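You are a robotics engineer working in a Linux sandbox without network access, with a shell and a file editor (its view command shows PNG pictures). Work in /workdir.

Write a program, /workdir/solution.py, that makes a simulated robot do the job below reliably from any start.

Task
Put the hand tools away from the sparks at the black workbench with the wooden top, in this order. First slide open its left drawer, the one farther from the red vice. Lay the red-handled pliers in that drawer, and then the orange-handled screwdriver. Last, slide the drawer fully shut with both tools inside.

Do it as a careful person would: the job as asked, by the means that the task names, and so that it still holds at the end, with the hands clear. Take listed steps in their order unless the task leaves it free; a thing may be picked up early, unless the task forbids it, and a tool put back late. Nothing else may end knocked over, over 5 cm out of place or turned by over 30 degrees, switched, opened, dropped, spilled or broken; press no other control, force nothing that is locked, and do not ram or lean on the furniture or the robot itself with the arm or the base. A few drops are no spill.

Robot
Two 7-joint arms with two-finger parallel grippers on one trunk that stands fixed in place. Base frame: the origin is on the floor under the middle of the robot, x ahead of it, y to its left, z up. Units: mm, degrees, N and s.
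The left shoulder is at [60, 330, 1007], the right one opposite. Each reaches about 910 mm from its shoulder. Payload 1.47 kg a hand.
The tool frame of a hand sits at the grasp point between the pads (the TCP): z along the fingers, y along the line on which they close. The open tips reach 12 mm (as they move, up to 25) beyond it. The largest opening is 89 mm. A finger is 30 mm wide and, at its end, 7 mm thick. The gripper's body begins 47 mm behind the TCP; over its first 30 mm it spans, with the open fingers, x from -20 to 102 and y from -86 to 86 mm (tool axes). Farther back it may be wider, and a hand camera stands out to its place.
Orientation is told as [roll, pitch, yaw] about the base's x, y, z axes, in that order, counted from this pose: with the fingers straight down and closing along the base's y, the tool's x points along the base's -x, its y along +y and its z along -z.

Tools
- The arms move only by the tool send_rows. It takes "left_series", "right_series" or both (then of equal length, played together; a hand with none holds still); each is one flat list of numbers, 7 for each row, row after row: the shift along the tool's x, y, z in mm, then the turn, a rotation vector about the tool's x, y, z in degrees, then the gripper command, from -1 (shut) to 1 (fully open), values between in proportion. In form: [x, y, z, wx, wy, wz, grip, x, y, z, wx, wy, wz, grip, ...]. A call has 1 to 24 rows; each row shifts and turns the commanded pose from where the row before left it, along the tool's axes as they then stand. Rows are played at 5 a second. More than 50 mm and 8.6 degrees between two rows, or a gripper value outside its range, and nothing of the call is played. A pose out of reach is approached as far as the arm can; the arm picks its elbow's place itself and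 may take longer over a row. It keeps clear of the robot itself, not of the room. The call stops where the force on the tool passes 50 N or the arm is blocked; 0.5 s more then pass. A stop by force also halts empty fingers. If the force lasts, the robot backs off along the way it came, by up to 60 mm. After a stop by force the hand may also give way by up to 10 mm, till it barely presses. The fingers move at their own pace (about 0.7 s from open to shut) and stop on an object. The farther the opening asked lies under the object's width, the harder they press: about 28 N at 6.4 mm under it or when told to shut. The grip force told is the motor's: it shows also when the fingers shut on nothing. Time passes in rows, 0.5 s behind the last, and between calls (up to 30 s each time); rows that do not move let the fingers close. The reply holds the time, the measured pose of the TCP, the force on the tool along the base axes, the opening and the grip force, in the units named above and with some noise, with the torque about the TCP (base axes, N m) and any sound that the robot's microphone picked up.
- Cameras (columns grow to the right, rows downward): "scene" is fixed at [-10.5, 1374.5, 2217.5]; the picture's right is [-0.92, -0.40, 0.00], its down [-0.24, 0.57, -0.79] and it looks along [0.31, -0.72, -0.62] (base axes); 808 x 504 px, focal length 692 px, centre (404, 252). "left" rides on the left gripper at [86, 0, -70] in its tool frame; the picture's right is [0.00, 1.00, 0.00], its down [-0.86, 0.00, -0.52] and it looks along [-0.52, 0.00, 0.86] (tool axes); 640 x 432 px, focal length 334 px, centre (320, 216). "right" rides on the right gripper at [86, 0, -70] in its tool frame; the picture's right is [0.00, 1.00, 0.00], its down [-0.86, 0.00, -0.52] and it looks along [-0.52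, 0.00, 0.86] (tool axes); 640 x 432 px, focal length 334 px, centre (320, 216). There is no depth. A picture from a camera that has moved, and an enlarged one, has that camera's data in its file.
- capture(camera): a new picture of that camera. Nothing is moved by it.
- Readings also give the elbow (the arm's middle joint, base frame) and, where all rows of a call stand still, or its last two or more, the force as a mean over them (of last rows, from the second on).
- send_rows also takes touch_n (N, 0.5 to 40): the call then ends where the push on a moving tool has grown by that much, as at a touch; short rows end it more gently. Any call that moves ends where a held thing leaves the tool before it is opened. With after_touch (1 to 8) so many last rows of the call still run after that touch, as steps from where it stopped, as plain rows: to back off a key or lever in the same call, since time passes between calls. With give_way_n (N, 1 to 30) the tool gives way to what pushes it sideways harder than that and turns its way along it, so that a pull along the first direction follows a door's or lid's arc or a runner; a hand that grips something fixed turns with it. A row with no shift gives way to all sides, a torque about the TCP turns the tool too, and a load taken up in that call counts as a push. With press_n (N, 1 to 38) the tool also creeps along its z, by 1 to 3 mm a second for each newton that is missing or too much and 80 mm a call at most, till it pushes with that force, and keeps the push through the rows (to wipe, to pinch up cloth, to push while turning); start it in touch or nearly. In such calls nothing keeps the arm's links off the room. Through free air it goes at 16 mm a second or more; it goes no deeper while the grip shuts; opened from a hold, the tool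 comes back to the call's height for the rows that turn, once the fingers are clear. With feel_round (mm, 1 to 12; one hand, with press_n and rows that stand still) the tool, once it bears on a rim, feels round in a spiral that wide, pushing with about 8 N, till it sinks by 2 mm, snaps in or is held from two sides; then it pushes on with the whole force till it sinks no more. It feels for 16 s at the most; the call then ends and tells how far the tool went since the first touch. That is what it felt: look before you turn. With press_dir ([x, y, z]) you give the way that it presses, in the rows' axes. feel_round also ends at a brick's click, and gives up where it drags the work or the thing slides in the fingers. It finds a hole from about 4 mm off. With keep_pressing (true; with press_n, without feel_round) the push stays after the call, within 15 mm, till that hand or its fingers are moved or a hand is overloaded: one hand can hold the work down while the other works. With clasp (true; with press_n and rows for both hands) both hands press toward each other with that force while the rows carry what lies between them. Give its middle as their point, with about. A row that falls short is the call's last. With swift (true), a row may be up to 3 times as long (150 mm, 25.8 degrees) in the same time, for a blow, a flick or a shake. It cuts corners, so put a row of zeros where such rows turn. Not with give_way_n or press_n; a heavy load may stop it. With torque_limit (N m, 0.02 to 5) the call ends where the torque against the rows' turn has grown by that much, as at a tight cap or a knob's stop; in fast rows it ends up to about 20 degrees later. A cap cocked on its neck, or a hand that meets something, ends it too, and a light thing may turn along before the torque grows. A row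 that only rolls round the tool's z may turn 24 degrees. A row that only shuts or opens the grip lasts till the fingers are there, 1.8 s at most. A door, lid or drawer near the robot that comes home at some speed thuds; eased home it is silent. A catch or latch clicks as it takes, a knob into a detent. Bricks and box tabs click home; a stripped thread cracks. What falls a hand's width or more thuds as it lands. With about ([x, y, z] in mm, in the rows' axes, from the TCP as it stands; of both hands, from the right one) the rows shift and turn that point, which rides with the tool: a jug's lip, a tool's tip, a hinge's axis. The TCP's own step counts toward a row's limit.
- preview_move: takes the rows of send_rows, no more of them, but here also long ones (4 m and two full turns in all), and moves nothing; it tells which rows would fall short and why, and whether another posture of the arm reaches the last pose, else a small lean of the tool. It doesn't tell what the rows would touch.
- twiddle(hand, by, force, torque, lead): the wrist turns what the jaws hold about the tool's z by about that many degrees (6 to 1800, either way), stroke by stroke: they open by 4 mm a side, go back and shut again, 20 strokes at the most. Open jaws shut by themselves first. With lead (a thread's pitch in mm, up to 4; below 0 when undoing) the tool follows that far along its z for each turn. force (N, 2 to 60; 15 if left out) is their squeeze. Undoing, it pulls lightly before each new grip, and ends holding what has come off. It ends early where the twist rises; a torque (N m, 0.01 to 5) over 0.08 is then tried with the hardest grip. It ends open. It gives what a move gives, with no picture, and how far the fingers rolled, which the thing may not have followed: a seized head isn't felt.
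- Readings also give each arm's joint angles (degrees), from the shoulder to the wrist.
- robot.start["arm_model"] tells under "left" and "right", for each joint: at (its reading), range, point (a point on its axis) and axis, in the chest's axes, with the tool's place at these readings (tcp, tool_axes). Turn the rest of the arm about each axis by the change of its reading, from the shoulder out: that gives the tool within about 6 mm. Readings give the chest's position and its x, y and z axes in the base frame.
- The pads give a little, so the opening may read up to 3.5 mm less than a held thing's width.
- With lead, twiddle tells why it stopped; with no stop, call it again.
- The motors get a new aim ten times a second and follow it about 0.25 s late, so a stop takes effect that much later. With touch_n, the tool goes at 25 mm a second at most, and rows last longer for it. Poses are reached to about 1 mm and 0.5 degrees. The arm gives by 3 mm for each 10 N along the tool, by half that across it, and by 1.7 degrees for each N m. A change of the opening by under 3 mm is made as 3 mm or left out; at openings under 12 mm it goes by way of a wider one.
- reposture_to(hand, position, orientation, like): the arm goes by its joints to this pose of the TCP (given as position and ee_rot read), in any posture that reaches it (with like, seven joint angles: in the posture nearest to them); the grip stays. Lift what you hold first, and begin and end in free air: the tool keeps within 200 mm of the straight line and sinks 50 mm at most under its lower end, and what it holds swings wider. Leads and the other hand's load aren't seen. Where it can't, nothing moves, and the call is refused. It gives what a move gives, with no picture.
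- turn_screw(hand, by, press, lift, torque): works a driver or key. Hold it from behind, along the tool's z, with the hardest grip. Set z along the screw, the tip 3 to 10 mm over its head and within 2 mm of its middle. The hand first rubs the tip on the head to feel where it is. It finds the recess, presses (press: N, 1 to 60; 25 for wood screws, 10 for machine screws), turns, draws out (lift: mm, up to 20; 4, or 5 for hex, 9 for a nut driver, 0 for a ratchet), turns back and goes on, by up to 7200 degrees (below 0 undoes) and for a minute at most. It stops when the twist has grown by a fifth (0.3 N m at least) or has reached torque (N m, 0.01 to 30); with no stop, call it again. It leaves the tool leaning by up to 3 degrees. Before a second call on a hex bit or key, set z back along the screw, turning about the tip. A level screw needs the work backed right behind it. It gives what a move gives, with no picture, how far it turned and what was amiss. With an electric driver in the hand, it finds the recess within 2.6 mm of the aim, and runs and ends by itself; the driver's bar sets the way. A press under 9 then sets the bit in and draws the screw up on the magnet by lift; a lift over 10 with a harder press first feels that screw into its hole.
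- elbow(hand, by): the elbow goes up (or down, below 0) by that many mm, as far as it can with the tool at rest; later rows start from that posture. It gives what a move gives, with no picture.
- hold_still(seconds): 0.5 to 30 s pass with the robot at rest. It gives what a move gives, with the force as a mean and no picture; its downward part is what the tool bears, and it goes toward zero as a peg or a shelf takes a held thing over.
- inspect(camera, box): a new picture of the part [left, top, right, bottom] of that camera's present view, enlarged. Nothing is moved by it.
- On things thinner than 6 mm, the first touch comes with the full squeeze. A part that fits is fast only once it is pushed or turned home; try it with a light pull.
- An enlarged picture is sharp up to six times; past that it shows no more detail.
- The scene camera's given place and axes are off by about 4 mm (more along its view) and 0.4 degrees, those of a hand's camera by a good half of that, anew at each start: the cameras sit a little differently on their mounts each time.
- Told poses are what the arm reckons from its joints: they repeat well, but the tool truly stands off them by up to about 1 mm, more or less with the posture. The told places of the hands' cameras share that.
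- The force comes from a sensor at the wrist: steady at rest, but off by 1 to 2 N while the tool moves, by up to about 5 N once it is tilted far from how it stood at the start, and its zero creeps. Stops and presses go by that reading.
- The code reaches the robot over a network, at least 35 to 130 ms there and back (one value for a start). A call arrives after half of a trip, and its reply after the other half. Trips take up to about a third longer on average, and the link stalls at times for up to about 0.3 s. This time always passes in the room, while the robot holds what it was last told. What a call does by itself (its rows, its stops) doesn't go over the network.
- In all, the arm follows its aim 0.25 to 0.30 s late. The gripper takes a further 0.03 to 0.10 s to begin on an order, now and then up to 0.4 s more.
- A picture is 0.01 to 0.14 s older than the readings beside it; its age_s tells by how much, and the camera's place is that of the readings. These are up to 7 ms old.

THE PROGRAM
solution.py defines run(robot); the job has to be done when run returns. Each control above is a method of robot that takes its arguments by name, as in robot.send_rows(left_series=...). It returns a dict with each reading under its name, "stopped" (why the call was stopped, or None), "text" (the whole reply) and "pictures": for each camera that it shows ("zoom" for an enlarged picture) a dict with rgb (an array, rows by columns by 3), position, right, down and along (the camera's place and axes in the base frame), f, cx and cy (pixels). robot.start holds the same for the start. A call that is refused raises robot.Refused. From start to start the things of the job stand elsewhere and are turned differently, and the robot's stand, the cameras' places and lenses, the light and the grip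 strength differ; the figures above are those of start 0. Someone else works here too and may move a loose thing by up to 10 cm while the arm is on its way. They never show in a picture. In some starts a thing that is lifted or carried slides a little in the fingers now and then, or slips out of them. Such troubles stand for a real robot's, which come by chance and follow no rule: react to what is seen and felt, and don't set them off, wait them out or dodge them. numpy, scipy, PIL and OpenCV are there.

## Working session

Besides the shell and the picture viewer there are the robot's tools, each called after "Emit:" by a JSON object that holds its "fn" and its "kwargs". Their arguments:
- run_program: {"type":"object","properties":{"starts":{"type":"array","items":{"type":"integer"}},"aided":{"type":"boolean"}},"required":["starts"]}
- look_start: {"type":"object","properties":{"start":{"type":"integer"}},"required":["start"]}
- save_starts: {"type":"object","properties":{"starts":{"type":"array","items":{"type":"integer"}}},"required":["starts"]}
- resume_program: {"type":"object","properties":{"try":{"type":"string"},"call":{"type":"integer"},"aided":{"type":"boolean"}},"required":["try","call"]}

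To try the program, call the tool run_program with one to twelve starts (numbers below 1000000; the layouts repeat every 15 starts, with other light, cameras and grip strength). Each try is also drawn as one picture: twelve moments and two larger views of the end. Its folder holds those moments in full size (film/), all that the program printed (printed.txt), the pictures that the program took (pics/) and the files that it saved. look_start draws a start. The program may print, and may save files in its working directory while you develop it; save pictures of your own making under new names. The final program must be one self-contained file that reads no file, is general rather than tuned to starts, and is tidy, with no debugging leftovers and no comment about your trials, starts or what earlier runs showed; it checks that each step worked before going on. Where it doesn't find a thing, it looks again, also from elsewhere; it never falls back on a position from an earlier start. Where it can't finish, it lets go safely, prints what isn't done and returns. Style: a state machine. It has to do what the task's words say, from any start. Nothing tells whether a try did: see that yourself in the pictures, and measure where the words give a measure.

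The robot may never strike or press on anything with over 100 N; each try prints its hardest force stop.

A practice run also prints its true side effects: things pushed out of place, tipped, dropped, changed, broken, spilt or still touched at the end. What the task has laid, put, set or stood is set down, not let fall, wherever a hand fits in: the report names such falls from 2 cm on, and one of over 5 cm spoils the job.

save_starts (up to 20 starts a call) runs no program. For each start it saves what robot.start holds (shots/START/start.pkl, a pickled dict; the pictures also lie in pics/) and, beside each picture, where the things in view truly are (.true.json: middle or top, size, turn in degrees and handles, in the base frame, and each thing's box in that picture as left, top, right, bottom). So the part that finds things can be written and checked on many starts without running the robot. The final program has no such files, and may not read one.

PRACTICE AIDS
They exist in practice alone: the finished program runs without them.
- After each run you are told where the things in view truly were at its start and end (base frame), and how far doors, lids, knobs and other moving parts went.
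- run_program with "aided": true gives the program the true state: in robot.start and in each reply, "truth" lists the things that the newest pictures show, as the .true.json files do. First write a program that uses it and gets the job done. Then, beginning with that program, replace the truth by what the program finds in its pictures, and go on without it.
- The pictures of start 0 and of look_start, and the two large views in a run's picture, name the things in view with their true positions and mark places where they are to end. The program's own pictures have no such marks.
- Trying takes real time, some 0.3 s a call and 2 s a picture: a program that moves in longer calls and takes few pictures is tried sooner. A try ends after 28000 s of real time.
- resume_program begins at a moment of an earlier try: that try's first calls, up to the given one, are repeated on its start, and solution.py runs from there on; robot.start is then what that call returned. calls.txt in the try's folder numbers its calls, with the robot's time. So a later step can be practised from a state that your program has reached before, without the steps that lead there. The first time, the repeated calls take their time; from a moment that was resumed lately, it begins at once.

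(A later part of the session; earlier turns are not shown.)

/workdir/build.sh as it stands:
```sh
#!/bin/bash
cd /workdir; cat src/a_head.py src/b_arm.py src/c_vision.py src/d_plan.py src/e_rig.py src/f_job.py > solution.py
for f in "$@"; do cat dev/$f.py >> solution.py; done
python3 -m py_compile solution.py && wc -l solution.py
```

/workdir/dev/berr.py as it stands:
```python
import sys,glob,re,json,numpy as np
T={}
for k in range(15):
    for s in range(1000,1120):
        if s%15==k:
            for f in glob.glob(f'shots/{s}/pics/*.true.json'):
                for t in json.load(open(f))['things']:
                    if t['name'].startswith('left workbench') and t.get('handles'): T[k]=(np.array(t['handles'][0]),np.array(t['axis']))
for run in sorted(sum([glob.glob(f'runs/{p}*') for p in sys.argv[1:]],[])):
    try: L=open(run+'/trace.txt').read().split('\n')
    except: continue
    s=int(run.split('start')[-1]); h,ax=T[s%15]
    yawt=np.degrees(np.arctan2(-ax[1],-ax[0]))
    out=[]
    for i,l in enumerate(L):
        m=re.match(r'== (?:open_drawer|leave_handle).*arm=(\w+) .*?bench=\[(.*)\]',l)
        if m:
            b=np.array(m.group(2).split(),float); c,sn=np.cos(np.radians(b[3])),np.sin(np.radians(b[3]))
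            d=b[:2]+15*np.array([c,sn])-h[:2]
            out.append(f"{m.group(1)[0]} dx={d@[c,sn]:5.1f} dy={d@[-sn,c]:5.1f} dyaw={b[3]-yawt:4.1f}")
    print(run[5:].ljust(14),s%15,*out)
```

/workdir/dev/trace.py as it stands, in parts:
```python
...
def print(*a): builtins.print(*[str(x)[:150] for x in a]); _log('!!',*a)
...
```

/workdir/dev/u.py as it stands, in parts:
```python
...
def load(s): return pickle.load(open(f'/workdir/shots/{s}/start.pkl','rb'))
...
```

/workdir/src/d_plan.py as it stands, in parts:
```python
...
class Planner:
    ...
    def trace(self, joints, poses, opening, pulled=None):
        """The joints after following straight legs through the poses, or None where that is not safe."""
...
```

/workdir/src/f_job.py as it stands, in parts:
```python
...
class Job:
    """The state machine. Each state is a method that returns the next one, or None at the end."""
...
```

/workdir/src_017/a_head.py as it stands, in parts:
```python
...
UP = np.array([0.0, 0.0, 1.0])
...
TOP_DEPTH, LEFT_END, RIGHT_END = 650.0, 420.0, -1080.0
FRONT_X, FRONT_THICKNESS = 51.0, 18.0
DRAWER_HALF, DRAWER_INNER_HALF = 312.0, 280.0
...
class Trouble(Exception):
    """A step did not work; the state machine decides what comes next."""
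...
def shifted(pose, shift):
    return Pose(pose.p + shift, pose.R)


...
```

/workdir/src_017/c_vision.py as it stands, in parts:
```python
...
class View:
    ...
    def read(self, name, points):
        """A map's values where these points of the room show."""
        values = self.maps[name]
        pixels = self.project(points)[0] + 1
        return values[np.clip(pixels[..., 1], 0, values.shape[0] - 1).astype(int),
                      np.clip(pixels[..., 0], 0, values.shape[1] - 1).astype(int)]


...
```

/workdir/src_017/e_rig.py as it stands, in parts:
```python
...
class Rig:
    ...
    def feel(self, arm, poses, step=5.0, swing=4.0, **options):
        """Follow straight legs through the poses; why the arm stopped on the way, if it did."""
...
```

Emit:
{"fn": "run_program", "kwargs": {"starts": [120,121,122,124,125,126,127,128,129,130,132,134]}}

```text
start 120: the program ran to its end; ended at 263 s after 128 calls; force stops 0; side effects: none; picture: runs/018_start120/film.png
truly, at the start (base frame, mm): left workbench drawer middle [845.0, 129.0, 778.0], slid to 0.0 (shut 0.0, open 415.0); pliers middle [718.0, -360.0, 908.0], turned 56.0 degrees; cross screwdriver middle [737.0, -2.0, 915.0], turned 149.0 degrees
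truly, at the end (base frame, mm): left workbench drawer middle [845.0, 129.0, 778.0], slid to -0.0 (shut 0.0, open 415.0); pliers middle [843.0, 7.0, 755.0], turned 92.0 degrees; cross screwdriver middle [833.0, 255.0, 762.0], turned 92.0 degrees
truly, parts that move: left workbench drawer slides from 0 (shut) to 415 (open) mm: 0 at the start, 0 to 299.1 on the way, -0 at the end; right workbench drawer slides from 0 (shut) to 415 (open) mm: 0 at the start, 0 to 0 on the way, 0 at the end; vice jaw slides from 0 (shut) to 80 (open) mm: 0 at the start, 0 to 0 on the way, 0 at the end; vice screw bar turns from 0 (shut) to 200 (open) degrees: 0 at the start, 0 to 0 on the way, 0 at the end
carry_tool: the screwdriver slipped from the fingers
Both tools are in the left drawer, and it is shut.

start 121: the program ran to its end; ended at 229 s after 106 calls; force stops 0; side effects: none; picture: runs/018_start121/film.png
truly, at the start (base frame, mm): left workbench drawer middle [845.0, 179.0, 778.0], slid to 0.0 (shut 0.0, open 415.0); pliers middle [676.0, -339.0, 908.0], turned 79.0 degrees; cross screwdriver middle [719.0, 30.0, 915.0], turned -16.0 degrees
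truly, at the end (base frame, mm): left workbench drawer middle [845.0, 179.0, 778.0], slid to 0.0 (shut 0.0, open 415.0); pliers middle [838.0, 56.0, 755.0], turned 92.0 degrees; cross screwdriver middle [833.0, 302.0, 762.0], turned -90.0 degrees
truly, parts that move: left workbench drawer slides from 0 (shut) to 415 (open) mm: 0 at the start, 0 to 294.9 on the way, 0 at the end; right workbench drawer slides from 0 (shut) to 415 (open) mm: 0 at the start, 0 to 0 on the way, 0 at the end; vice jaw slides from 0 (shut) to 80 (open) mm: 0 at the start, 0 to 0 on the way, 0 at the end; vice screw bar turns from 0 (shut) to 200 (open) degrees: 0 at the start, 0 to 0 on the way, 0 at the end
Both tools are in the left drawer, and it is shut.

start 122: the program ran to its end; ended at 216 s after 104 calls; force stops 0; side effects: none; picture: runs/018_start122/film.png
truly, at the start (base frame, mm): left workbench drawer middle [689.0, -506.0, 778.0], slid to 0.0 (shut 0.0, open 415.0); pliers middle [489.0, -667.0, 908.0], turned 98.0 degrees; cross screwdriver middle [723.0, -585.0, 915.0], turned 145.0 degrees; tape measure middle [398.0, -822.0, 933.0], turned -45.0 degrees
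truly, at the end (base frame, mm): left workbench drawer middle [689.0, -506.0, 778.0], slid to -0.0 (shut 0.0, open 415.0); pliers middle [588.0, -585.0, 755.0], turned 44.0 degrees; cross screwdriver middle [756.0, -399.0, 762.0], turned -137.0 degrees
truly, parts that move: left workbench drawer slides from 0 (shut) to 415 (open) mm: 0 at the start, 0 to 269.2 on the way, -0 at the end; right workbench drawer slides from 0 (shut) to 415 (open) mm: 0 at the start, 0 to 0 on the way, 0 at the end
Both tools are in the left drawer, and it is shut.

start 124: the program ran to its end; ended at 249 s after 112 calls; force stops 0; side effects: none; picture: runs/018_start124/film.png
truly, at the start (base frame, mm): left workbench drawer middle [645.0, 129.0, 778.0], slid to 0.0 (shut 0.0, open 415.0); pliers middle [547.0, -133.0, 908.0], turned 172.0 degrees; cross screwdriver middle [755.0, 69.0, 915.0], turned 149.0 degrees; tape measure middle [700.0, -181.0, 933.0], turned 0.0 degrees
truly, at the end (base frame, mm): left workbench drawer middle [645.0, 129.0, 778.0], slid to -0.0 (shut 0.0, open 415.0); pliers middle [636.0, 2.0, 755.0], turned 88.0 degrees; cross screwdriver middle [629.0, 250.0, 762.0], turned 90.0 degrees
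truly, parts that move: left workbench drawer slides from 0 (shut) to 415 (open) mm: 0 at the start, 0 to 288.4 on the way, -0 at the end; right workbench drawer slides from 0 (shut) to 415 (open) mm: 0 at the start, 0 to 0 on the way, 0 at the end
Both tools are in the left drawer, and it is shut.

start 125: the program ran to its end; ended at 228 s after 105 calls; force stops 0; side effects: none; picture: runs/018_start125/film.png
truly, at the start (base frame, mm): left workbench drawer middle [845.0, 129.0, 778.0], slid to 0.0 (shut 0.0, open 415.0); pliers middle [702.0, -102.0, 908.0], turned 123.0 degrees; cross screwdriver middle [813.0, 319.0, 915.0], turned -129.0 degrees
truly, at the end (base frame, mm): left workbench drawer middle [845.0, 129.0, 778.0], slid to -0.0 (shut 0.0, open 415.0); pliers middle [846.0, -6.0, 755.0], turned 89.0 degrees; cross screwdriver middle [840.0, 246.0, 762.0], turned -87.0 degrees
truly, parts that move: left workbench drawer slides from 0 (shut) to 415 (open) mm: 0 at the start, 0 to 300.1 on the way, -0 at the end
Both tools are in the left drawer, and it is shut.

start 126: the program ran to its end; ended at 219 s after 106 calls; force stops 0; side effects: none; picture: runs/018_start126/film.png
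truly, at the start (base frame, mm): left workbench drawer middle [760.0, -506.0, 778.0], slid to 0.0 (shut 0.0, open 415.0); pliers middle [622.0, -653.0, 908.0], turned 164.0 degrees; cross screwdriver middle [726.0, -430.0, 915.0], turned -129.0 degrees
truly, at the end (base frame, mm): left workbench drawer middle [760.0, -506.0, 778.0], slid to -0.0 (shut 0.0, open 415.0); pliers middle [660.0, -582.0, 755.0], turned -134.0 degrees; cross screwdriver middle [840.0, -411.0, 762.0], turned -135.0 degrees
truly, parts that move: left workbench drawer slides from 0 (shut) to 415 (open) mm: 0 at the start, 0 to 298.6 on the way, -0 at the end
carry_tool: the pliers slipped from the fingers
Both tools are in the left drawer, and it is shut.

start 127: the program ran to its end; ended at 247 s after 114 calls; force stops 0; side effects: none; picture: runs/018_start127/film.png
truly, at the start (base frame, mm): left workbench drawer middle [645.0, 129.0, 778.0], slid to 0.0 (shut 0.0, open 415.0); pliers middle [873.0, -133.0, 908.0], turned -135.0 degrees; cross screwdriver middle [628.0, 21.0, 915.0], turned 166.0 degrees
truly, at the end (base frame, mm): left workbench drawer middle [645.0, 129.0, 778.0], slid to -0.0 (shut 0.0, open 415.0); pliers middle [621.0, 256.0, 755.0], turned -88.0 degrees; cross screwdriver middle [628.0, 0.0, 762.0], turned 92.0 degrees
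truly, parts that move: left workbench drawer slides from 0 (shut) to 415 (open) mm: 0 at the start, 0 to 290.3 on the way, -0 at the end
Both tools are in the left drawer, and it is shut.

start 128: the program ran to its end; ended at 220 s after 105 calls; force stops 0; side effects: none; picture: runs/018_start128/film.png
truly, at the start (base frame, mm): left workbench drawer middle [689.0, -436.0, 778.0], slid to 0.0 (shut 0.0, open 415.0); pliers middle [514.0, -584.0, 908.0], turned 134.0 degrees; cross screwdriver middle [527.0, -439.0, 915.0], turned -63.0 degrees; tape measure middle [312.0, -890.0, 933.0], turned -45.0 degrees
truly, at the end (base frame, mm): left workbench drawer middle [689.0, -436.0, 778.0], slid to -0.0 (shut 0.0, open 415.0); pliers middle [586.0, -511.0, 755.0], turned 49.0 degrees; cross screwdriver middle [755.0, -333.0, 762.0], turned -135.0 degrees
truly, parts that move: left workbench drawer slides from 0 (shut) to 415 (open) mm: 0 at the start, 0 to 269.7 on the way, -0 at the end; right workbench drawer slides from 0 (shut) to 415 (open) mm: 0 at the start, 0 to 0 on the way, 0 at the end
Both tools are in the left drawer, and it is shut.

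start 129: the program ran to its end; ended at 236 s after 109 calls; force stops 0; side effects: none; picture: runs/018_start129/film.png
truly, at the start (base frame, mm): left workbench drawer middle [845.0, 79.0, 778.0], slid to 0.0 (shut 0.0, open 415.0); pliers middle [714.0, -400.0, 908.0], turned 33.0 degrees; cross screwdriver middle [732.0, -88.0, 915.0], turned 80.0 degrees
truly, at the end (base frame, mm): left workbench drawer middle [845.0, 79.0, 778.0], slid to -0.0 (shut 0.0, open 415.0)
truly, parts that move: left workbench drawer slides from 0 (shut) to 415 (open) mm: 0 at the start, 0 to 300.4 on the way, -0 at the end; right workbench drawer slides from 0 (shut) to 415 (open) mm: 0 at the start, 0 to 0 on the way, 0 at the end; vice jaw slides from 0 (shut) to 80 (open) mm: 0 at the start, 0 to 0 on the way, 0 at the end; vice screw bar turns from 0 (shut) to 200 (open) degrees: 0 at the start, 0 to 0 on the way, 0 at the end
Both tools are in the left drawer, and it is shut.

start 130: the program ran to its end; ended at 238 s after 112 calls; force stops 0; side effects: none; picture: runs/018_start130/film.png
truly, at the start (base frame, mm): left workbench drawer middle [795.0, 129.0, 778.0], slid to 0.0 (shut 0.0, open 415.0); pliers middle [669.0, -309.0, 908.0], turned 125.0 degrees; cross screwdriver middle [765.0, 112.0, 915.0], turned -12.0 degrees
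truly, at the end (base frame, mm): left workbench drawer middle [795.0, 129.0, 778.0], slid to -0.0 (shut 0.0, open 415.0); pliers middle [793.0, 1.0, 755.0], turned 90.0 degrees; cross screwdriver middle [783.0, 250.0, 762.0], turned -94.0 degrees
truly, parts that move: left workbench drawer slides from 0 (shut) to 415 (open) mm: 0 at the start, 0 to 299.5 on the way, -0 at the end; right workbench drawer slides from 0 (shut) to 415 (open) mm: 0 at the start, 0 to 0 on the way, 0 at the end; vice jaw slides from 0 (shut) to 80 (open) mm: 0 at the start, 0 to 0 on the way, 0 at the end
Both tools are in the left drawer, and it is shut.

start 132: the program ran to its end; ended at 229 s after 110 calls; force stops 0; side effects: none; picture: runs/018_start132/film.png
truly, at the start (base frame, mm): left workbench drawer middle [845.0, 179.0, 778.0], slid to 0.0 (shut 0.0, open 415.0); pliers middle [708.0, 56.0, 908.0], turned -68.0 degrees; cross screwdriver middle [769.0, 325.0, 915.0], turned 88.0 degrees
truly, at the end (base frame, mm): left workbench drawer middle [845.0, 179.0, 778.0], slid to -0.0 (shut 0.0, open 415.0); pliers middle [823.0, 47.0, 755.0], turned -92.0 degrees; cross screwdriver middle [827.0, 314.0, 762.0], turned 93.0 degrees
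truly, parts that move: left workbench drawer slides from 0 (shut) to 415 (open) mm: 0 at the start, 0 to 294.7 on the way, -0 at the end
Both tools are in the left drawer, and it is shut.

start 134: the program ran to its end; ended at 225 s after 108 calls; force stops 0; side effects: none; picture: runs/018_start134/film.png
truly, at the start (base frame, mm): left workbench drawer middle [845.0, 129.0, 778.0], slid to 0.0 (shut 0.0, open 415.0); pliers middle [775.0, -419.0, 908.0], turned 48.0 degrees; cross screwdriver middle [749.0, -218.0, 915.0], turned -119.0 degrees
truly, at the end (base frame, mm): left workbench drawer middle [845.0, 129.0, 778.0], slid to 0.0 (shut 0.0, open 415.0); pliers middle [838.0, 4.0, 755.0], turned 98.0 degrees; cross screwdriver middle [839.0, 249.0, 762.0], turned -89.0 degrees
truly, parts that move: left workbench drawer slides from 0 (shut) to 415 (open) mm: 0 at the start, 0 to 299.2 on the way, 0 at the end; right workbench drawer slides from 0 (shut) to 415 (open) mm: 0 at the start, 0 to 0 on the way, 0 at the end; vice jaw slides from 0 (shut) to 80 (open) mm: 0 at the start, 0 to 0 on the way, 0 at the end; vice screw bar turns from 0 (shut) to 200 (open) degrees: 0 at the start, 0 to 0 on the way, 0 at the end
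lay_tool: the pliers slipped from the fingers
Both tools are in the left drawer, and it is shut.
```

```bash
cd /workdir && python3 dev/berr.py 018; python3 dev/review.py 018; for s in 120 127; do sed -n '/== open_drawer/,/== check_open/p' runs/018_start$s/trace.txt | cut -c1-230; sed -n '/== shut_drawer/,$p' runs/018_start$s/trace.txt | cut -c1-260; done
```

```text
018_start120   0 l dx= -5.6 dy= -0.6 dyaw= 0.3 r dx=  4.2 dy= -0.5 dyaw= 0.3 r dx=  4.2 dy= -0.5 dyaw= 0.3
018_start121   1 l dx= -4.0 dy=  1.2 dyaw=-0.2 l dx=  1.8 dy=  1.3 dyaw=-0.2 r dx=  1.8 dy=  1.3 dyaw=-0.2
018_start122   2 r dx= -4.2 dy=  2.0 dyaw= 0.1 r dx=  3.3 dy=  2.0 dyaw= 0.1 r dx=  3.3 dy=  2.0 dyaw= 0.1
018_start124   4 r dx= -2.8 dy= -2.7 dyaw= 0.0 r dx=  1.9 dy= -2.7 dyaw= 0.0 r dx=  1.9 dy= -2.7 dyaw= 0.0
018_start125   5 l dx= -2.6 dy= -2.9 dyaw= 0.3 r dx=  4.4 dy= -2.9 dyaw= 0.3 r dx=  4.4 dy= -2.9 dyaw= 0.3
018_start126   6 r dx=  3.2 dy= -1.7 dyaw= 0.4 r dx=  4.0 dy= -1.7 dyaw= 0.4 r dx=  4.0 dy= -1.7 dyaw= 0.4
018_start127   7 r dx= -2.1 dy= -3.5 dyaw= 0.0 r dx=  1.3 dy= -3.5 dyaw= 0.0 r dx=  1.3 dy= -3.5 dyaw= 0.0
018_start128   8 l dx=  0.2 dy= -1.9 dyaw= 0.2 r dx=  4.0 dy= -1.9 dyaw= 0.2 r dx=  4.0 dy= -1.9 dyaw= 0.2
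018_start129   9 l dx= -5.0 dy=  1.1 dyaw= 0.2 l dx=  4.1 dy=  1.0 dyaw= 0.2 l dx=  4.1 dy=  1.0 dyaw= 0.2
018_start130   10 l dx= -3.4 dy= -1.3 dyaw= 0.1 r dx=  3.8 dy= -1.3 dyaw= 0.1 r dx=  3.8 dy= -1.3 dyaw= 0.1
018_start132   12 l dx=  2.5 dy=  2.0 dyaw= 0.0 l dx=  1.9 dy=  2.0 dyaw= 0.0 r dx=  1.9 dy=  2.0 dyaw= 0.0
018_start134   14 l dx= -2.7 dy= -2.0 dyaw= 0.1 r dx=  4.3 dy= -2.0 dyaw= 0.1 r dx=  4.3 dy= -2.0 dyaw= 0.1
start120 bench 0.98 near 1.09 in 1.11 moved w 52.0 33.6 33.6 F9  
start121 bench 0.95 near 0.92 in 1.15 moved w 50.8 33.1 F6  
start122 bench 0.98 near 1.07 in 1.15 moved w 51.7 34.4 F8  
start124 bench 0.94 near 1.03 in 1.07 moved w 52.0 33.6 F8  
start125 bench 0.97 near 1.13 in 1.14 moved w 49.1 34.0 F14  
start126 bench 0.99 near 1.06 in 1.15 moved p64/-10 w 49.1 33.5 F9  
start127 bench 0.99 near 1.02 in 1.09 moved w 49.0 33.5 F7  
start128 bench 1.00 near 0.89 in 1.14 moved w 52.4 33.3 F7  
start129 bench 0.97 near 1.02 in 1.08 moved p46/-4 w 49.9 33.7 F9  
start130 bench 0.99 near 1.02 in 1.15 moved p49/-26 w 51.3 34.0 F7  
start132 bench 0.96 near 0.9 in 1.08 moved p27/33 w 51.1 33.3 F12  
start134 bench 1.00 near 1.1 in 1.15 moved p64/35 w 53.2 33.6 F9  
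== open_drawer t=15.5 pulled=0.0 arm=left bench=[642.4 128.3   0.    0.3]
   post l p=[ 441.8  284.1 1458.1] q=[  7 -35   0  95   0  60   0] dq=0.2 
   post r p=[545.1 126.3 981. ] q=[ 58  21  -8 102 -61  40   5] dq=1.8 
   rows r n=1  p=[544.3 127.5 979.9] err=[-0.1 -0.4 -0. ] F=[-0.2  0.1  0.2] w=35.6 g=0.0 q=[ 58  21  -7 101 -61  40   5]  
   rows r n=10  p=[604.6 128.6 808.4] err=[-0.5  0.4  1.6] F=[-0.3  0.2  0.2] w=35.6 g=0.1 q=[  69   54  -20   92 -108   52   64]  
   rows r n=11 6 p=[653.9 129.1 800.2] err=[-0.7  0.7  0.3] F=[-0.1  0.3  0.2] w=35.6 g=0.1 q=[  64   60  -20   82 -108   48   62]  
   rows r n=16 3 p=[675.7 128.5 799.8] err=[0. 0. 0.] F=[-0.7  0.1  0.3] w=35.6 g=0.6 q=[  61   63  -20   78 -108   46   60] stopped in row 13 (right hand): the force on the tool changed by as mu 
   rows r n=2  p=[663.9 128.6 800.3] err=[-0.5  0.2  0.4] F=[-0.3  0.4  0.2] w=35.6 g=0.1 q=[  62   61  -20   80 -108   47   61]  
   rows r n=1  p=[663.8 128.4 798.8] err=[-0.6 -0.  -1.1] F=[-0.9 -0.2 -1.7] w=10.8 g=28.0 q=[  62   62  -20   80 -108   48   61]  
   rows r n=1  p=[663.8 128.4 798.8] err=[0. 0. 0.] F=[-2.3 -1.5 -3.2] w=10.8 g=28.2 q=[  62   62  -20   80 -108   48   61]  
   rows r n=9 36 p=[640.6 128.4 798.7] err=[ 1.8  0.1 -0.1] F=[ 4.3  0.9 -5.3] w=10.8 g=27.1 q=[  65   59  -20   85 -108   50   63]  
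   rows r n=24 18 p=[522.  128.4 798.8] err=[1.1 0.6 0. ] F=[ 3.9  2.3 -7.2] w=10.8 g=27.9 q=[  76   49  -17  104 -104   60   67]  
   rows r n=24 18 p=[403.6 128.3 798.9] err=[0.5 1.1 0.2] F=[ 3.9  2.9 -7.1] w=10.8 g=27.4 q=[ 87  43 -12 114 -95  70  68]  
   rows r n=8 18 p=[364.5 128.5 798.6] err=[ 0.7  1.4 -0.1] F=[ 3.8  3.1 -8. ] w=10.8 g=28.1 q=[ 90  42 -10 116 -92  74  68]  
== leave_handle t=53.7 pulled=299.3 arm=right HandleGrip(side=1, slant=0, tilt=8.0) bench=[652.2 128.4   0.    0.3]
   rows r n=1  p=[364.7 128.5 796.4] err=[ 0.9  1.4 -2.3] F=[-0.1 -0.1  0.3] w=35.6 g=0.2 q=[ 90  43 -10 116 -92  74  69]  
   rows r n=4  p=[315.7 128.2 802.3] err=[-2.6 -0.2 -0.5] F=[ 0.  -0.1 -0.1] w=35.6 g=0.0 q=[ 93  41  -6 118 -87  78  68]  
   rows r n=9  p=[322.1 126.6 978.7] err=[-2.9 -0.2 -1.3] F=[-0.1  0.4 -0.2] w=35.6 g=0.1 q=[ 80   4  -4 122 -61  58  22]  
== check_open t=60.4 pulled=299.3 arm=right
== shut_drawer t=211.1 pulled=299.3 arm=left
   post l p=[ 442.1  285.1 1457.7] q=[  6 -35   0  95   0  60   0] dq=0.7 
   post r p=[324.6 125.8 980.3] q=[ 67   4  10 122 -61  59  22] dq=11.6 
   rows r n=1  p=[325.2 126.7 980.4] err=[ 0.2 -0.1  0.4] F=[-0.2  0.4  0.2] w=36.3 g=0.0 q=[ 67   4  10 122 -62  59  22]  
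   rows r n=9  p=[316.  127.1 806.3] err=[ 0.4  0.3 -0.5] F=[-0.1  0.   0.2] w=36.3 g=0.0 q=[ 80  40   8 118 -93  86  68]  
   rows r n=10 6 p=[365.2 126.7 799.4] err=[ 0.1 -0.3 -0.5] F=[-0.5  0.4  0. ] w=36.3 g=0.1 q=[ 76  42   5 117 -98  82  68]  
   rows r n=1  p=[364.9 126.7 798.5] err=[-0.2 -0.3 -1.4] F=[ 0.1  1.9 -1.9] w=10.8 g=28.4 q=[ 76  42   5 117 -98  82  68]  
   rows r n=1  p=[364.9 126.7 798.5] err=[0. 0. 0.] F=[-0.9  0.5 -0.7] w=10.8 g=27.8 q=[ 76  42   5 117 -98  82  68]  
   rows r n=24 18 p=[482.6 126.5 798.4] err=[-2.  -0.8 -0.1] F=[-4.9 -3.1  0.3] w=10.8 g=28.0 q=[  67   45   -1  109 -108   72   66]  
   rows r n=24 18 p=[601.  126.6 798.7] err=[-3.3 -1.3  0.2] F=[-4.1 -2.3  0.2] w=10.8 g=28.2 q=[  58   53   -5   94 -115   61   62]  
   rows r n=8 18 p=[641.  126.2 798.5] err=[-3.2 -1.8  0. ] F=[-4.9 -3.2 -0.2] w=10.8 g=27.9 q=[  55   57   -6   86 -116   58   60]  
   rows r n=24 20 p=[664.2 126.6 798.7] err=[0. 0. 0.] F=[-1.3 -0.4  0. ] w=10.8 g=27.9 q=[  53   59   -6   82 -117   55   59] stopped in row 18 (right hand): the force on the tool changed by as mu ['heard: click']
== leave_handle t=247.7 pulled=-0.0 arm=right HandleGrip(side=1, slant=0, tilt=8.0) bench=[652.2 128.4   0.    0.3]
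   rows r n=1  p=[664.3 126.9 799.2] err=[0.1 0.3 0.5] F=[-0.7  0.2  0.2] w=35.6 g=0.0 q=[  53   59   -6   82 -117   55   58]  
   rows r n=4  p=[617.6 126.6 806.2] err=[-0.1  0.   0.5] F=[-0.4  0.1 -0.1] w=35.6 g=0.2 q=[  56   53   -6   91 -116   59   61]  
   rows r n=10  p=[554.3 129.3 981.2] err=[0.  1.4 1.2] F=[-0.7  0.2  0. ] w=35.6 g=0.0 q=[ 45  23   8  99 -66  44   6]  
== check_shut t=253.7 pulled=-0.0 arm=right
   post r p=[437.4 126.1 963.8] q=[ 67  16   1 118 -91  61 130] dq=1.8 
   rows r n=1  p=[437.3 126.1 963.8] err=[-0.1 -0.3 -0.4] F=[-0.1  0.3  0.2] w=88.8 g=0.1 q=[ 67  16   1 118 -90  61 130]  
   view 28 right
   find_front_edge [648.  128.4   0.    0.5]
   find_handle [ 16.   -4.  799.5]
   post r p=[ 443.8 -348.5 1458.1] q=[ -3 -35   0  95   0  60   0] dq=0.2 
!! Both tools are in the left drawer, and it is shut.
== open_drawer t=18.4 pulled=0.0 arm=right bench=[445.9 125.5   0.    0. ]
   post r p=[351.8  95.5 980. ] q=[  61   -9   -6  139 -107   17   50] dq=3.2 
   rows r n=1  p=[352.2  95.4 980.1] err=[ 0.4 -0.5  0.1] F=[-0.4 -0.6  0. ] w=35.6 g=0.1 q=[  61   -9   -6  139 -106   16   49]  
   rows r n=10  p=[412.3  97.9 806. ] err=[-0.8  0.3 -0.2] F=[ 0.1 -0.8  0.6] w=35.6 g=0.1 q=[  68   31   -5  138 -145   72   89]  
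   rows r n=10 6 p=[455.8 123.  800.4] err=[-0.2  0.4  0.2] F=[ 0.  -0.6 -0.1] w=35.6 g=0.1 q=[  65   36   -6  128 -148   68   89]  
   rows r n=16 3 p=[468.6 122.8 799.4] err=[0. 0. 0.] F=[-0.2 -1.  -0.1] w=35.6 g=0.1 q=[  64   37   -6  127 -150   67   89] stopped in row 9 (right hand): the force on the tool changed by as muc 
   rows r n=2  p=[459.3 122.7 801.4] err=[-0.   0.1  1.2] F=[ 0.1 -0.6  0. ] w=35.6 g=0.1 q=[  64   36   -6  128 -149   67   89]  
   rows r n=1  p=[458.6 122.4 798.8] err=[-0.7 -0.2 -1.4] F=[-0.3  0.1 -2.1] w=11.2 g=24.8 q=[  64   36   -6  128 -149   67   89]  
   rows r n=1  p=[458.6 122.4 798.8] err=[0. 0. 0.] F=[ 0.  0. -2.] w=11.2 g=25.1 q=[  64   36   -6  128 -149   68   89]  
   rows r n=9 36 p=[435.3 122.4 798.8] err=[1.7 0.  0. ] F=[ 3.7  2.1 -5.2] w=11.2 g=25.5 q=[  66   35   -4  131 -146   70   88]  
   rows r n=22 18 p=[331.8 122.2 798.7] err=[ 3.2 -0.1 -0.1] F=[ 4.2  0.2 -3.9] w=11.2 g=24.8 q=[  73   32    4  139 -132   78   86]  
   rows r n=1  p=[331.8 122.1 797.8] err=[ 3.2 -0.2 -1. ] F=[-0.2 -1.2  0.2] w=22.0 g=0.1 q=[  73   32    4  139 -133   78   86]  
   rows r n=9  p=[330.6 120.1 806.7] err=[-1.3 -0.3  0.6] F=[-0.4 -0.7  0.2] w=22.0 g=0.2 q=[  55   17    5  132 -137   22   91]  
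   rows r n=1  p=[329.8 120.  805.7] err=[-2.1 -0.4 -0.4] F=[-2.4 -0.3  0.2] w=12.2 g=24.9 q=[  55   17    5  132 -137   21   91]  
   rows r n=1  p=[329.8 120.  805.7] err=[0. 0. 0.] F=[ 2.4 -2.1  0.3] w=12.2 g=25.1 q=[  55   17    5  132 -137   22   91]  
   rows r n=24 18 p=[211.1 119.9 805.6] err=[-0.  -0.  -0.1] F=[4.  1.2 0.1] w=12.2 g=25.4 q=[  65   11   13  142 -118   32   86]  
   rows r n=9 18 p=[166.1 119.7 805.8] err=[-0.5 -0.2  0.1] F=[4.4 2.2 0. ] w=12.2 g=24.9 q=[  69   10   17  144 -110   36   85]  
== leave_handle t=65.1 pulled=290.5 arm=right HandleGrip(side=1, slant=30, tilt=50) bench=[449.3 125.5   0.    0. ]
   rows r n=1  p=[167.3 119.5 805.9] err=[ 0.7 -0.4  0.2] F=[-0.3 -0.6  0.4] w=36.0 g=0.1 q=[  68   10   17  144 -111   35   85]  
   rows r n=4  p=[140.9  96.4 835.5] err=[-2.3 -1.3  0.7] F=[-0.2 -0.5  0. ] w=36.0 g=0.0 q=[  70    0   19  150 -102   34   80]  
   rows r n=8  p=[137.6  93.6 980.6] err=[-2.8 -1.7  0.6] F=[ 0.1 -0.3  0.2] w=36.0 g=0.1 q=[ 74 -25  14 152 -61  32  36]  
== check_open t=71.5 pulled=290.5 arm=right
== shut_drawer t=188.8 pulled=290.5 arm=left
   post l p=[ 439.1  268.2 1457.5] q=[  9 -35   0  95   0  60   0] dq=0.4 
   post r p=[140.6  95.7 980.5] q=[ 82 -24   8 151 -65  34  38] dq=1.9 
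   rows r n=1  p=[140.4  95.8 979.6] err=[ 0.   0.5 -0.4] F=[ 0.4 -0.4  0.2] w=36.4 g=0.0 q=[ 82 -24   8 151 -65  34  39]  
   rows r n=8  p=[140.1  96.1 839. ] err=[-0.3  0.8 -0.3] F=[-0.5 -0.9  0.5] w=36.4 g=0.0 q=[  76   -1   14  150 -100   34   79]  
   rows r n=10 6 p=[168.5 120.8 806. ] err=[ 0.3  0.5 -0.1] F=[-0.5 -0.8  0.5] w=36.4 g=0.0 q=[  73   10   12  144 -111   35   86]  
   rows r n=1  p=[167.  120.8 804.9] err=[-1.2  0.5 -1.2] F=[-3.1 -0.4  0.4] w=11.9 g=24.6 q=[  73   10   12  144 -111   35   86]  
   rows r n=1  p=[167.  120.8 804.9] err=[0. 0. 0.] F=[-1.6 -3.1  1.1] w=11.9 g=24.9 q=[  73   10   12  144 -111   35   86]  
   rows r n=24 18 p=[281.  120.7 804.6] err=[-2.7 -0.2 -0.3] F=[-3.8 -2.   2.6] w=12.2 g=24.9 q=[  64   14    2  137 -131   25   91]  
   rows r n=9 18 p=[324.3 120.7 804.8] err=[-3.2 -0.2 -0.1] F=[-5.1 -2.   2.3] w=12.2 g=24.9 q=[  60   17    1  132 -138   21   93]  
   rows r n=1  p=[324.3 120.8 804.9] err=[-3.2 -0.1  0. ] F=[-0.7 -0.3  0.1] w=22.0 g=0.1 q=[  60   17    1  132 -138   21   93]  
   rows r n=9  p=[325.7 122.1 800.2] err=[-0.4 -0.4  0. ] F=[-0.3 -0.9  0.1] w=22.0 g=0.1 q=[  75   32    3  139 -132   78   86]  
   rows r n=1  p=[325.3 121.8 798.8] err=[-0.8 -0.7 -1.4] F=[-0.2 -0.6  0.3] w=11.2 g=25.1 q=[  75   32    3  139 -132   78   86]  
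   rows r n=1  p=[325.3 121.8 798.8] err=[0. 0. 0.] F=[0.2 1.  0. ] w=11.2 g=24.7 q=[  75   32    3  139 -132   78   86]  
   rows r n=23 18 p=[434.  121.8 798.7] err=[-4.5 -0.1 -0.1] F=[-4.5 -0.7  0.1] w=11.2 g=24.8 q=[  67   35   -5  131 -147   70   89]  
   rows r n=24 20 p=[458.5 121.9 798.7] err=[0. 0. 0.] F=[-1.2 -0.6  0.3] w=11.2 g=25.3 q=[  64   36   -6  128 -150   68   90] stopped in row 18 (right hand): the force on the tool changed by as mu ['heard: click']
== leave_handle t=231.0 pulled=0.0 arm=right HandleGrip(side=1, slant=30, tilt=50) bench=[449.3 125.5   0.    0. ]
   rows r n=1  p=[458.4 122.2 798.7] err=[-0.1  0.3  0. ] F=[ 0.  -0.6  0.1] w=36.0 g=0.0 q=[  65   36   -6  128 -149   68   89]  
   rows r n=4  p=[419.9 100.1 804.4] err=[-0.8  0.1  0.3] F=[-0.3 -0.6  0.4] w=36.0 g=0.0 q=[  67   32   -4  136 -145   72   88]  
   rows r n=10  p=[354.3  97.9 979.5] err=[-0.9  2.  -0.5] F=[ 0.  -0.7  0.3] w=36.0 g=0.0 q=[  59   -9   -4  138 -105   17   48]  
== check_shut t=236.9 pulled=0.0 arm=right
   post r p=[232.3 125.  962.3] q=[ 89  11   7 124 -73  81 135] dq=4.5 
   rows r n=1  p=[233.2 125.5 962.2] err=[ 0.2  0.1 -0.5] F=[ 0.  -0.8  0. ] w=88.9 g=0.1 q=[ 89  11   7 124 -73  81 135]  
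   view 21 right
   find_front_edge [443.4 125.5   0.   -0.1]
   find_handle [ 15.7   7.3 799.5]
   post r p=[ 444.1 -355.9 1457.8] q=[ -4 -35   0  95   0  60   0] dq=0.3 
!! Both tools are in the left drawer, and it is shut.
```

View /workdir/pics/m.png

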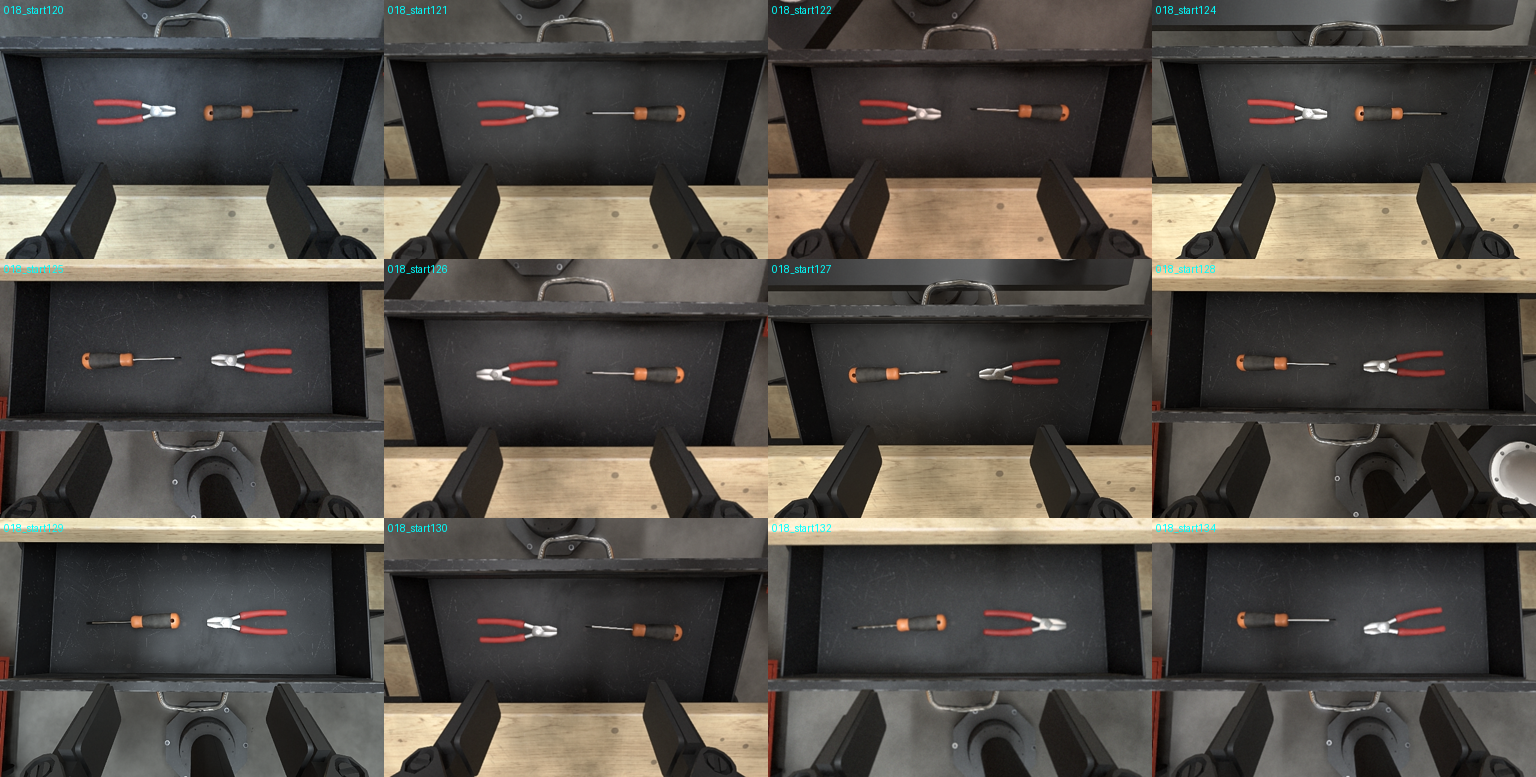

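```bash
cd /workdir && cat > /tmp/w.py <<'EOF'
import sys,json,glob,re,numpy as np,cv2
sys.path.insert(0,'/workdir')
from PIL import Image
tiles=[]
for s,bx,by,pulled in((120,648,129,299.1),(125,648,129,300.1),(130,598,129,299.5),(134,648,129,299.2)):
    run=f'runs/018_start{s}'
    L=open(run+'/trace.txt').read().split('\n')
    for l in L:
        m=re.match(r'   view (\d+)',l)
        if m: v=int(m.group(1))
        if re.match(r'   find_tool \w+ z747 [\d.]+',l): last=v
    pics=[f for f in sorted(glob.glob(run+'/pics/*.png')) if '/000' not in f]
    f=pics[last-1]; c=json.load(open(f[:-4]+'.json')); im=np.array(Image.open(f).convert('L')).astype(np.float32)
    A=np.array([c['right'],c['down'],c['along']]); P=np.array(c['position'])
    def prof(z,xs,ys):
        pts=np.array([[bx+x-pulled,by+y,z] for x in xs for y in ys]); l=(pts-P)@A.T
        u=c['cx']+c['f']*l[:,0]/l[:,2]; w=c['cy']+c['f']*l[:,1]/l[:,2]
        return cv2.remap(im,(u-.5).astype(np.float32).reshape(len(xs),-1),(w-.5).astype(np.float32).reshape(len(xs),-1),cv2.INTER_LINEAR).mean(1)
    xs=np.arange(40,90,2.)
    print(s,'cam x',P[0]-bx+pulled, 'z',P[2]); print(' '.join(f'{x:3.0f}' for x in xs)); print(' '.join(f'{x:3.0f}' for x in prof(858,xs,np.arange(-100,100,4.))))
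    xs=np.arange(0,30,2.); print(' '.join(f'{x:3.0f}' for x in xs)); print(' '.join(f'{x:3.0f}' for x in prof(799,xs,np.arange(-20,20,2.))))
EOF
python3 /tmp/w.py
```

```text
120 cam x 103.30000000000001 z 1179.7
 40  42  44  46  48  50  52  54  56  58  60  62  64  66  68  70  72  74  76  78  80  82  84  86  88
 81  85  86  87  88  86  89  90  97  95  95  96  95  96  97  79  53  42  40  35  35  29  48  50  53
  0   2   4   6   8  10  12  14  16  18  20  22  24  26  28
 61  61  59  59 110 125 117 101  40  58  65  64  63  60  62
125 cam x 105.10000000000002 z 1180.2
 40  42  44  46  48  50  52  54  56  58  60  62  64  66  68  70  72  74  76  78  80  82  84  86  88
 79  72  78  78  82  81  81  81  82  82  77  76  76  77  77  78  77  55  45  41  27  27  27  22  46
  0   2   4   6   8  10  12  14  16  18  20  22  24  26  28
 59  59  59  57  59  57 120 128 105  84  39  56  64  64  63
130 cam x 102.69999999999999 z 1180.8
 40  42  44  46  48  50  52  54  56  58  60  62  64  66  68  70  72  74  76  78  80  82  84  86  88
 73  71  72  71  70  73  71  66  68  77  85  80  81  80  80  80  81  70  36  32  27  27  27  30  40
  0   2   4   6   8  10  12  14  16  18  20  22  24  26  28
 45  46  47  49  51  53  67 127 118 105  58  43  56  49  54
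134 cam x 102.39999999999998 z 1180.1
 40  42  44  46  48  50  52  54  56  58  60  62  64  66  68  70  72  74  76  78  80  82  84  86  88
 78  82  82  83  83  84  85  85  92  87  85  84  85  85  87  82  58  38  41  29  30  30  42  54  52
  0   2   4   6   8  10  12  14  16  18  20  22  24  26  28
 58  58  56  56  67 122 122 121  90  46  64  70  68  67  68
```

```bash
cd /workdir && sed -i 's/^FRONT_X, FRONT_THICKNESS = 51.0, 18.0/FRONT_X, FRONT_THICKNESS = 54.0, 18.0/' src/a_head.py && ./build.sh && cat dev/p3.py dev/p4.py dev/lib.py; nproc
```

```text
1292 solution.py
from lib import *
from multiprocessing import Pool
_cp=carry_path
last=[None]
class L(list): pass
def carry_path(planner,tool,place,carry,held):
    r=L(_cp(planner,tool,place,carry,held)); r.c=carry; return r
_pc=plan_carry
def plan_carry(*a):
    r=_pc(*a)
    if r: last[0]=r.c
    return r
import lib; lib.carry_path=carry_path; lib.plan_carry=plan_carry
def one(s):
    B,park,pl=setup(s,0); out=[]
    pls=sorted(pl,key=lambda p:np.linalg.norm(p.arm.shoulder-B.p))
    t=time.process_time(); r=next(plan_stroke(pls,0,free_pulls(B)),None); end=r[3]
    B,park,pl=setup(s,end); pls=sorted(pl,key=lambda p:np.linalg.norm(p.arm.shoulder-B.p))
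    r2=next(plan_stroke(pls,end,[0]),None)
    line=f"{s:2d} {r[0].arm.name[0]}{tuple(r[2])} {end} {r2 and (r2[0].arm.name[0],tuple(r2[2]))} {time.process_time()-t:.1f}s"
    for name in TOOLS:
        tool=TOOLS[name][0]; P=toolplace(s,tool); t=time.process_time()
        pls=sorted(pl,key=lambda p:np.linalg.norm(p.arm.shoulder-P.p))
        for slot in (-125,125):
            r=next(plan_pick(pls,tool,P,[slot]),None)
            line+=f" | {name[0]} "+(f"{r[0].arm.name[0]}{tuple(r[2])} sw{last[0].swing:.0f} e{last[0].early} in{last[0].inside}" if r else 'NONE')
        line+=f" {time.process_time()-t:.1f}s"
    return line
if __name__=='__main__':
    with Pool(2) as p: print('\n'.join(p.map(one,range(15))))
from lib import *
from multiprocessing import Pool
def one(s):
    rng=np.random.default_rng(s); B,park,pl=setup(s,0); end=min(free_pulls(B)[0],300)
    B,park,pl=setup(s,end); line=f"{s:2d}"
    for name in TOOLS:
        tool=TOOLS[name][0]; P0=toolplace(s,tool); res=[]; tm=0
        for k in range(10):
            a=rng.uniform(0,360); P=Place(*(P0.p+rng.uniform(55,100)*heading(a)),P0.yaw+rng.uniform(-40,40))
            if B.to_local(P.p)[0]<25: continue
            t=time.process_time(); pls=sorted(pl,key=lambda p:np.linalg.norm(p.arm.shoulder-P.p))
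            slots=[-125,125] if name=='pliers' else [125 if B.to_local(toolplace(s,TOOLS['pliers'][0]).p)[1]<0 else -125]
            r=next(plan_pick(pls,tool,P,slots),None)
            if r: res.append(f"{r[2].pitch}"+(f"s{r[2].skew}" if r[2].skew else '')+(f"r{r[2].roll}" if r[2].roll else ''))
            else: res.append(('RAKE' if next(plan_rake(pls,tool,P),None) else 'NONE')+f"({P.x:.0f},{P.y:.0f},{P.yaw:.0f})")
            tm=max(tm,time.process_time()-t)
        line+=f" | {name[0]} {' '.join(res)} {tm:.0f}s"
    return line
if __name__=='__main__':
    with Pool(2) as p: print('\n'.join(p.map(one,range(15),1)))
import time,sys
from u import *
from c1 import bench as tb
exec(''.join(open('/workdir/src/'+f).read() for f in ('a_head.py','b_arm.py','c_vision.py','d_plan.py')))
np.set_printoptions(precision=1,suppress=True,linewidth=170)
def setup(s,pulled,B=None):
    d=load(s); O,a,b=tb(s); B=B or Place(*O,bearing(a))
    arms={h:Arm(d,h) for h in ('left','right')}
    park={h:np.r_[a.sense*bearing(B.to_base([250,-200+250*a.side,0])-a.shoulder),LOOKOUT[1:]] for h,a in arms.items()}
    balls={h:np.vstack(a.outline(park[h],89)+(a.post(),)) for h,a in arms.items()}
    return B,park,[Planner(arms[h],B,pulled,balls['left' if h=='right' else 'right'],7) for h in arms]
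def toolplace(s,tool):
    n,off=('pliers',[0,4,0]) if tool.name=='pliers' else ('cross screwdriver',[-52,2,0])
    T=truth(s); P=Place(*T[n]['centre'],T[n]['yaw']); return Place(*P.to_base(off),P.yaw)
2
```

```bash
cd /workdir/dev && time python3 p3.py && time python3 p4.py
```

```text
 0 r(1, 0, 8.0) 300 ('r', (1, 0, 8.0)) 0.3s | p r(0, 0, 24, 0) sw34 e0 in90 | p r(0, 0, 24, 0) sw34 e0 in90 1.3s | s l(180, 0, 32, 0) sw-59 e0.5 in90 | s l(180, 0, 32, 0) sw-59 e0.5 in90 0.3s
 1 l(-1, 30, 8.0) 300 ('r', (1, 15, 8.0)) 1.1s | p r(0, 0, 32, 0) sw-9 e1 in90 | p r(0, 0, 32, 0) sw-9 e1 in90 2.3s | s l(0, 0, 0, 0) sw-74 e1 in90 | s l(0, 0, 0, 0) sw-74 e1 in90 0.2s
 2 r(1, 0, 8.0) 280 ('r', (1, 0, 8.0)) 0.1s | p r(0, 0, 0, 0) sw-53 e1 in90 | p r(0, 0, 0, 0) sw-53 e1 in90 0.2s | s r(180, 0, 16, 0) sw80 e1 in90 | s r(180, 0, 16, 0) sw80 e1 in90 0.2s
 3 r(1, 0, 8.0) 280 ('r', (1, 0, 8.0)) 0.1s | p r(180, -12, 16, 0) sw0 e1 in90 | p r(180, -12, 16, 0) sw0 e1 in90 0.3s | s r(180, 0, 16, 0) sw-22 e1 in90 | s r(180, 0, 16, 0) sw-22 e1 in90 0.3s
 4 r(1, 30, 50) 290 ('r', (1, 30, 50)) 6.4s | p r(0, 0, 0, 0) sw-82 e1 in90 | p r(0, 0, 0, 0) sw-82 e1 in90 0.2s | s l(180, 0, 24, 0) sw-59 e1 in90 | s l(180, 0, 24, 0) sw-59 e1 in90 0.2s
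 5 r(1, 0, 8.0) 300 ('r', (1, 0, 8.0)) 0.2s | p l(180, 0, 32, 0) sw-33 e0 in90 | p l(180, 0, 32, 0) sw-33 e0 in90 1.9s | s l(180, 0, 40, 0) sw39 e0.5 in90 | s l(180, 0, 40, 0) sw39 e0.5 in90 0.3s
 6 r(1, 0, 8.0) 300 ('r', (1, 0, 8.0)) 0.1s | p r(0, 0, 0, 0) sw61 e1 in90 | p r(0, 0, 0, 0) sw61 e1 in90 0.2s | s r(180, 0, 8, 0) sw-6 e1 in90 | s r(180, 0, 8, 0) sw-6 e1 in90 0.2s
 7 r(1, 30, 50) 290 ('r', (1, 30, 50)) 5.9s | p r(180, -12, 40, 0) sw57 e1 in90 | p r(180, 0, 48, 0) sw45 e1 in90 0.4s | s l(180, 0, 8, 0) sw-76 e1 in90 | s l(180, 0, 8, 0) sw-76 e1 in90 0.2s
 8 r(1, 0, 8.0) 280 ('r', (1, 0, 8.0)) 0.1s | p r(0, 0, 0, 0) sw-89 e1 in90 | p r(0, 0, 0, 0) sw-89 e1 in90 0.2s | s r(0, 0, 0, 0) sw-72 e1 in90 | s r(0, 0, 0, 0) sw-72 e1 in90 0.2s
 9 l(-1, 0, 8.0) 300 ('l', (-1, 0, 8.0)) 0.3s | p r(0, 0, 16, 0) sw57 e0.5 in90 | p r(0, 0, 16, 0) sw57 e0.5 in90 0.8s | s r(0, 0, 16, -8) sw-10 e1 in90 | s r(0, 0, 24, 0) sw-10 e1 in90 1.0s
10 r(1, 0, 8.0) 300 ('r', (1, 0, 8.0)) 0.3s | p r(0, -12, 16, 0) sw-23 e1 in90 | p r(0, -12, 16, 0) sw-23 e1 in90 1.3s | s l(0, 0, 8, 0) sw-78 e1 in90 | s l(0, 0, 8, 0) sw-78 e1 in90 0.3s
11 r(1, 30, 50) 290 ('r', (1, 30, 50)) 6.0s | p r(180, 0, 32, 0) sw-27 e1 in90 | p r(180, 24, 24, 0) sw129 e1 in90 0.5s | s r(0, 0, 8, 0) sw26 e1 in90 | s r(0, 0, 8, 0) sw26 e1 in90 0.2s
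12 l(-1, 30, 8.0) 300 ('r', (1, 15, 8.0)) 0.9s | p l(0, 0, 8, 0) sw-22 e1 in90 | p l(0, 0, 8, 0) sw-22 e1 in90 0.2s | s l(0, 0, 0, -8) sw2 e1 in90 | s l(0, 0, 0, -8) sw2 e1 in90 0.3s
13 r(1, 0, 8.0) 300 ('r', (1, 0, 8.0)) 0.3s | p r(0, -12, 16, 0) sw-21 e1 in90 | p r(0, -12, 16, 0) sw-21 e1 in90 1.7s | s r(180, 0, 16, 0) sw-59 e0 in90 | s l(180, 0, 24, 0) sw-59 e1 in90 0.5s
14 r(1, 0, 8.0) 300 ('r', (1, 0, 8.0)) 0.3s | p r(0, 0, 24, 0) sw42 e0.5 in90 | p r(0, 0, 24, 0) sw42 e0.5 in90 0.4s | s r(180, 0, 24, 0) sw29 e0 in90 | s r(180, 0, 32, 0) sw9 e1 in90 0.4s
 0 | p 40s-24 16 32 24 16 24 24s-12 1s | s 0r-16 40 16 16 24 40 48 32 16 48s16 1s
 1 | p 32 32s-12 32s-12 40s-12 32s-12 3s | s 32 16 16 8 16 0 24 0s
 2 | p 0 0 0 0 0 0 0 0 0 0 0s | s 16 40 8 0 32 8 24 0 0 32 0s
 3 | p 24s12 0 0 32s-12 0 40s24 16 40s-12 RAKE(738,-724,-125) 24s12 0s | s 16r-8 0 8 24 24 0s
 4 | p 0 0 0 0 0 0 0 0s | s 16 16 8 24 32 32 48 48r8 40 8 0s
 5 | p 16s24 16 40s-24 40 8 24s-12 1s | s 40 16 32 0r-16 48s-16 8 48r-16 48s-32r-16 16 40s-16 0s
 6 | p 0 0 0 0 16 8 8 0 8 8 0s | s 0 24r-8 8s-16r-16 0 16s-16r-16 24 16 8 0r16 24 0s
 7 | p 32 NONE(886,-68,-105) NONE(968,-133,-111) 24 48s-12 24 16 NONE(920,-66,-171) NONE(952,-118,-138) NONE(948,-177,-134) 0s | s 0 8 0 8 0 0 0 0 0 0 0s
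 8 | p 0 0 0 0 0 0 0 0 0 0 0s | s 0 0 0 0 0s
 9 | p 16 16s-12 16 32s-12 16 16 16s-24 24 1s | s 16 24 8r-8 0r-16 16 0r-16 16r-8 16 1s
10 | p 8 16 8s24 8 8 16 8 1s | s 8 0 8 0 0 0 0 16 16 8 0s
11 | p 40s12 32 32 8 16s24 40 32 32s12 16s12 RAKE(839,-494,87) 0s | s 0 16 0 8 0 0 24 0 16 8 0s
12 | p 0 24 8 24 24 0 32 24 40s-12 0s | s 24 8r8 48s-16 0 32 16 0 8 32s16 0r-8 0s
13 | p 8 8 8 8 8 16 16s-12 16 1s | s 16 0r-8 0r-8 40 0r-8 0r-8 0r-8 0r-16 8 0r-8 1s
14 | p 32s-24 40s-12 24 16 16 24 40 40 16 24 1s | s 24s-32r-16 40 32s-16 40 40s-16 32 48 40 48s-32 40 2s
real	0m24.251s
user	0m39.660s
sys	0m0.213s

real	0m36.561s
user	1m0.599s
sys	0m0.222s
```

```bash
cd /workdir && cat > dev/inject.py <<'EOF'

# ---- development fault injection: exercises rake_tool and put_back once for each tool
_raked=set(); _backed=set()
_pp=plan_pick
def plan_pick(planners,tool,place,slots):
    if tool.name not in _raked:
        _raked.add(tool.name); return iter(())
    return _pp(planners,tool,place,slots)
_lt=Job.lay_tool
@functools.wraps(_lt)
def _lt2(self):
    if self.tool.name not in _backed:
        _backed.add(self.tool.name)
        self.rig.feel(self.arm,[shifted(self.carry[-1],40*UP)],step=5,touch_n=5)
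        raise Trouble('injected')
    return _lt(self)
Job.lay_tool=_lt2
EOF
./build.sh trace inject
```

```text
1358 solution.py
```

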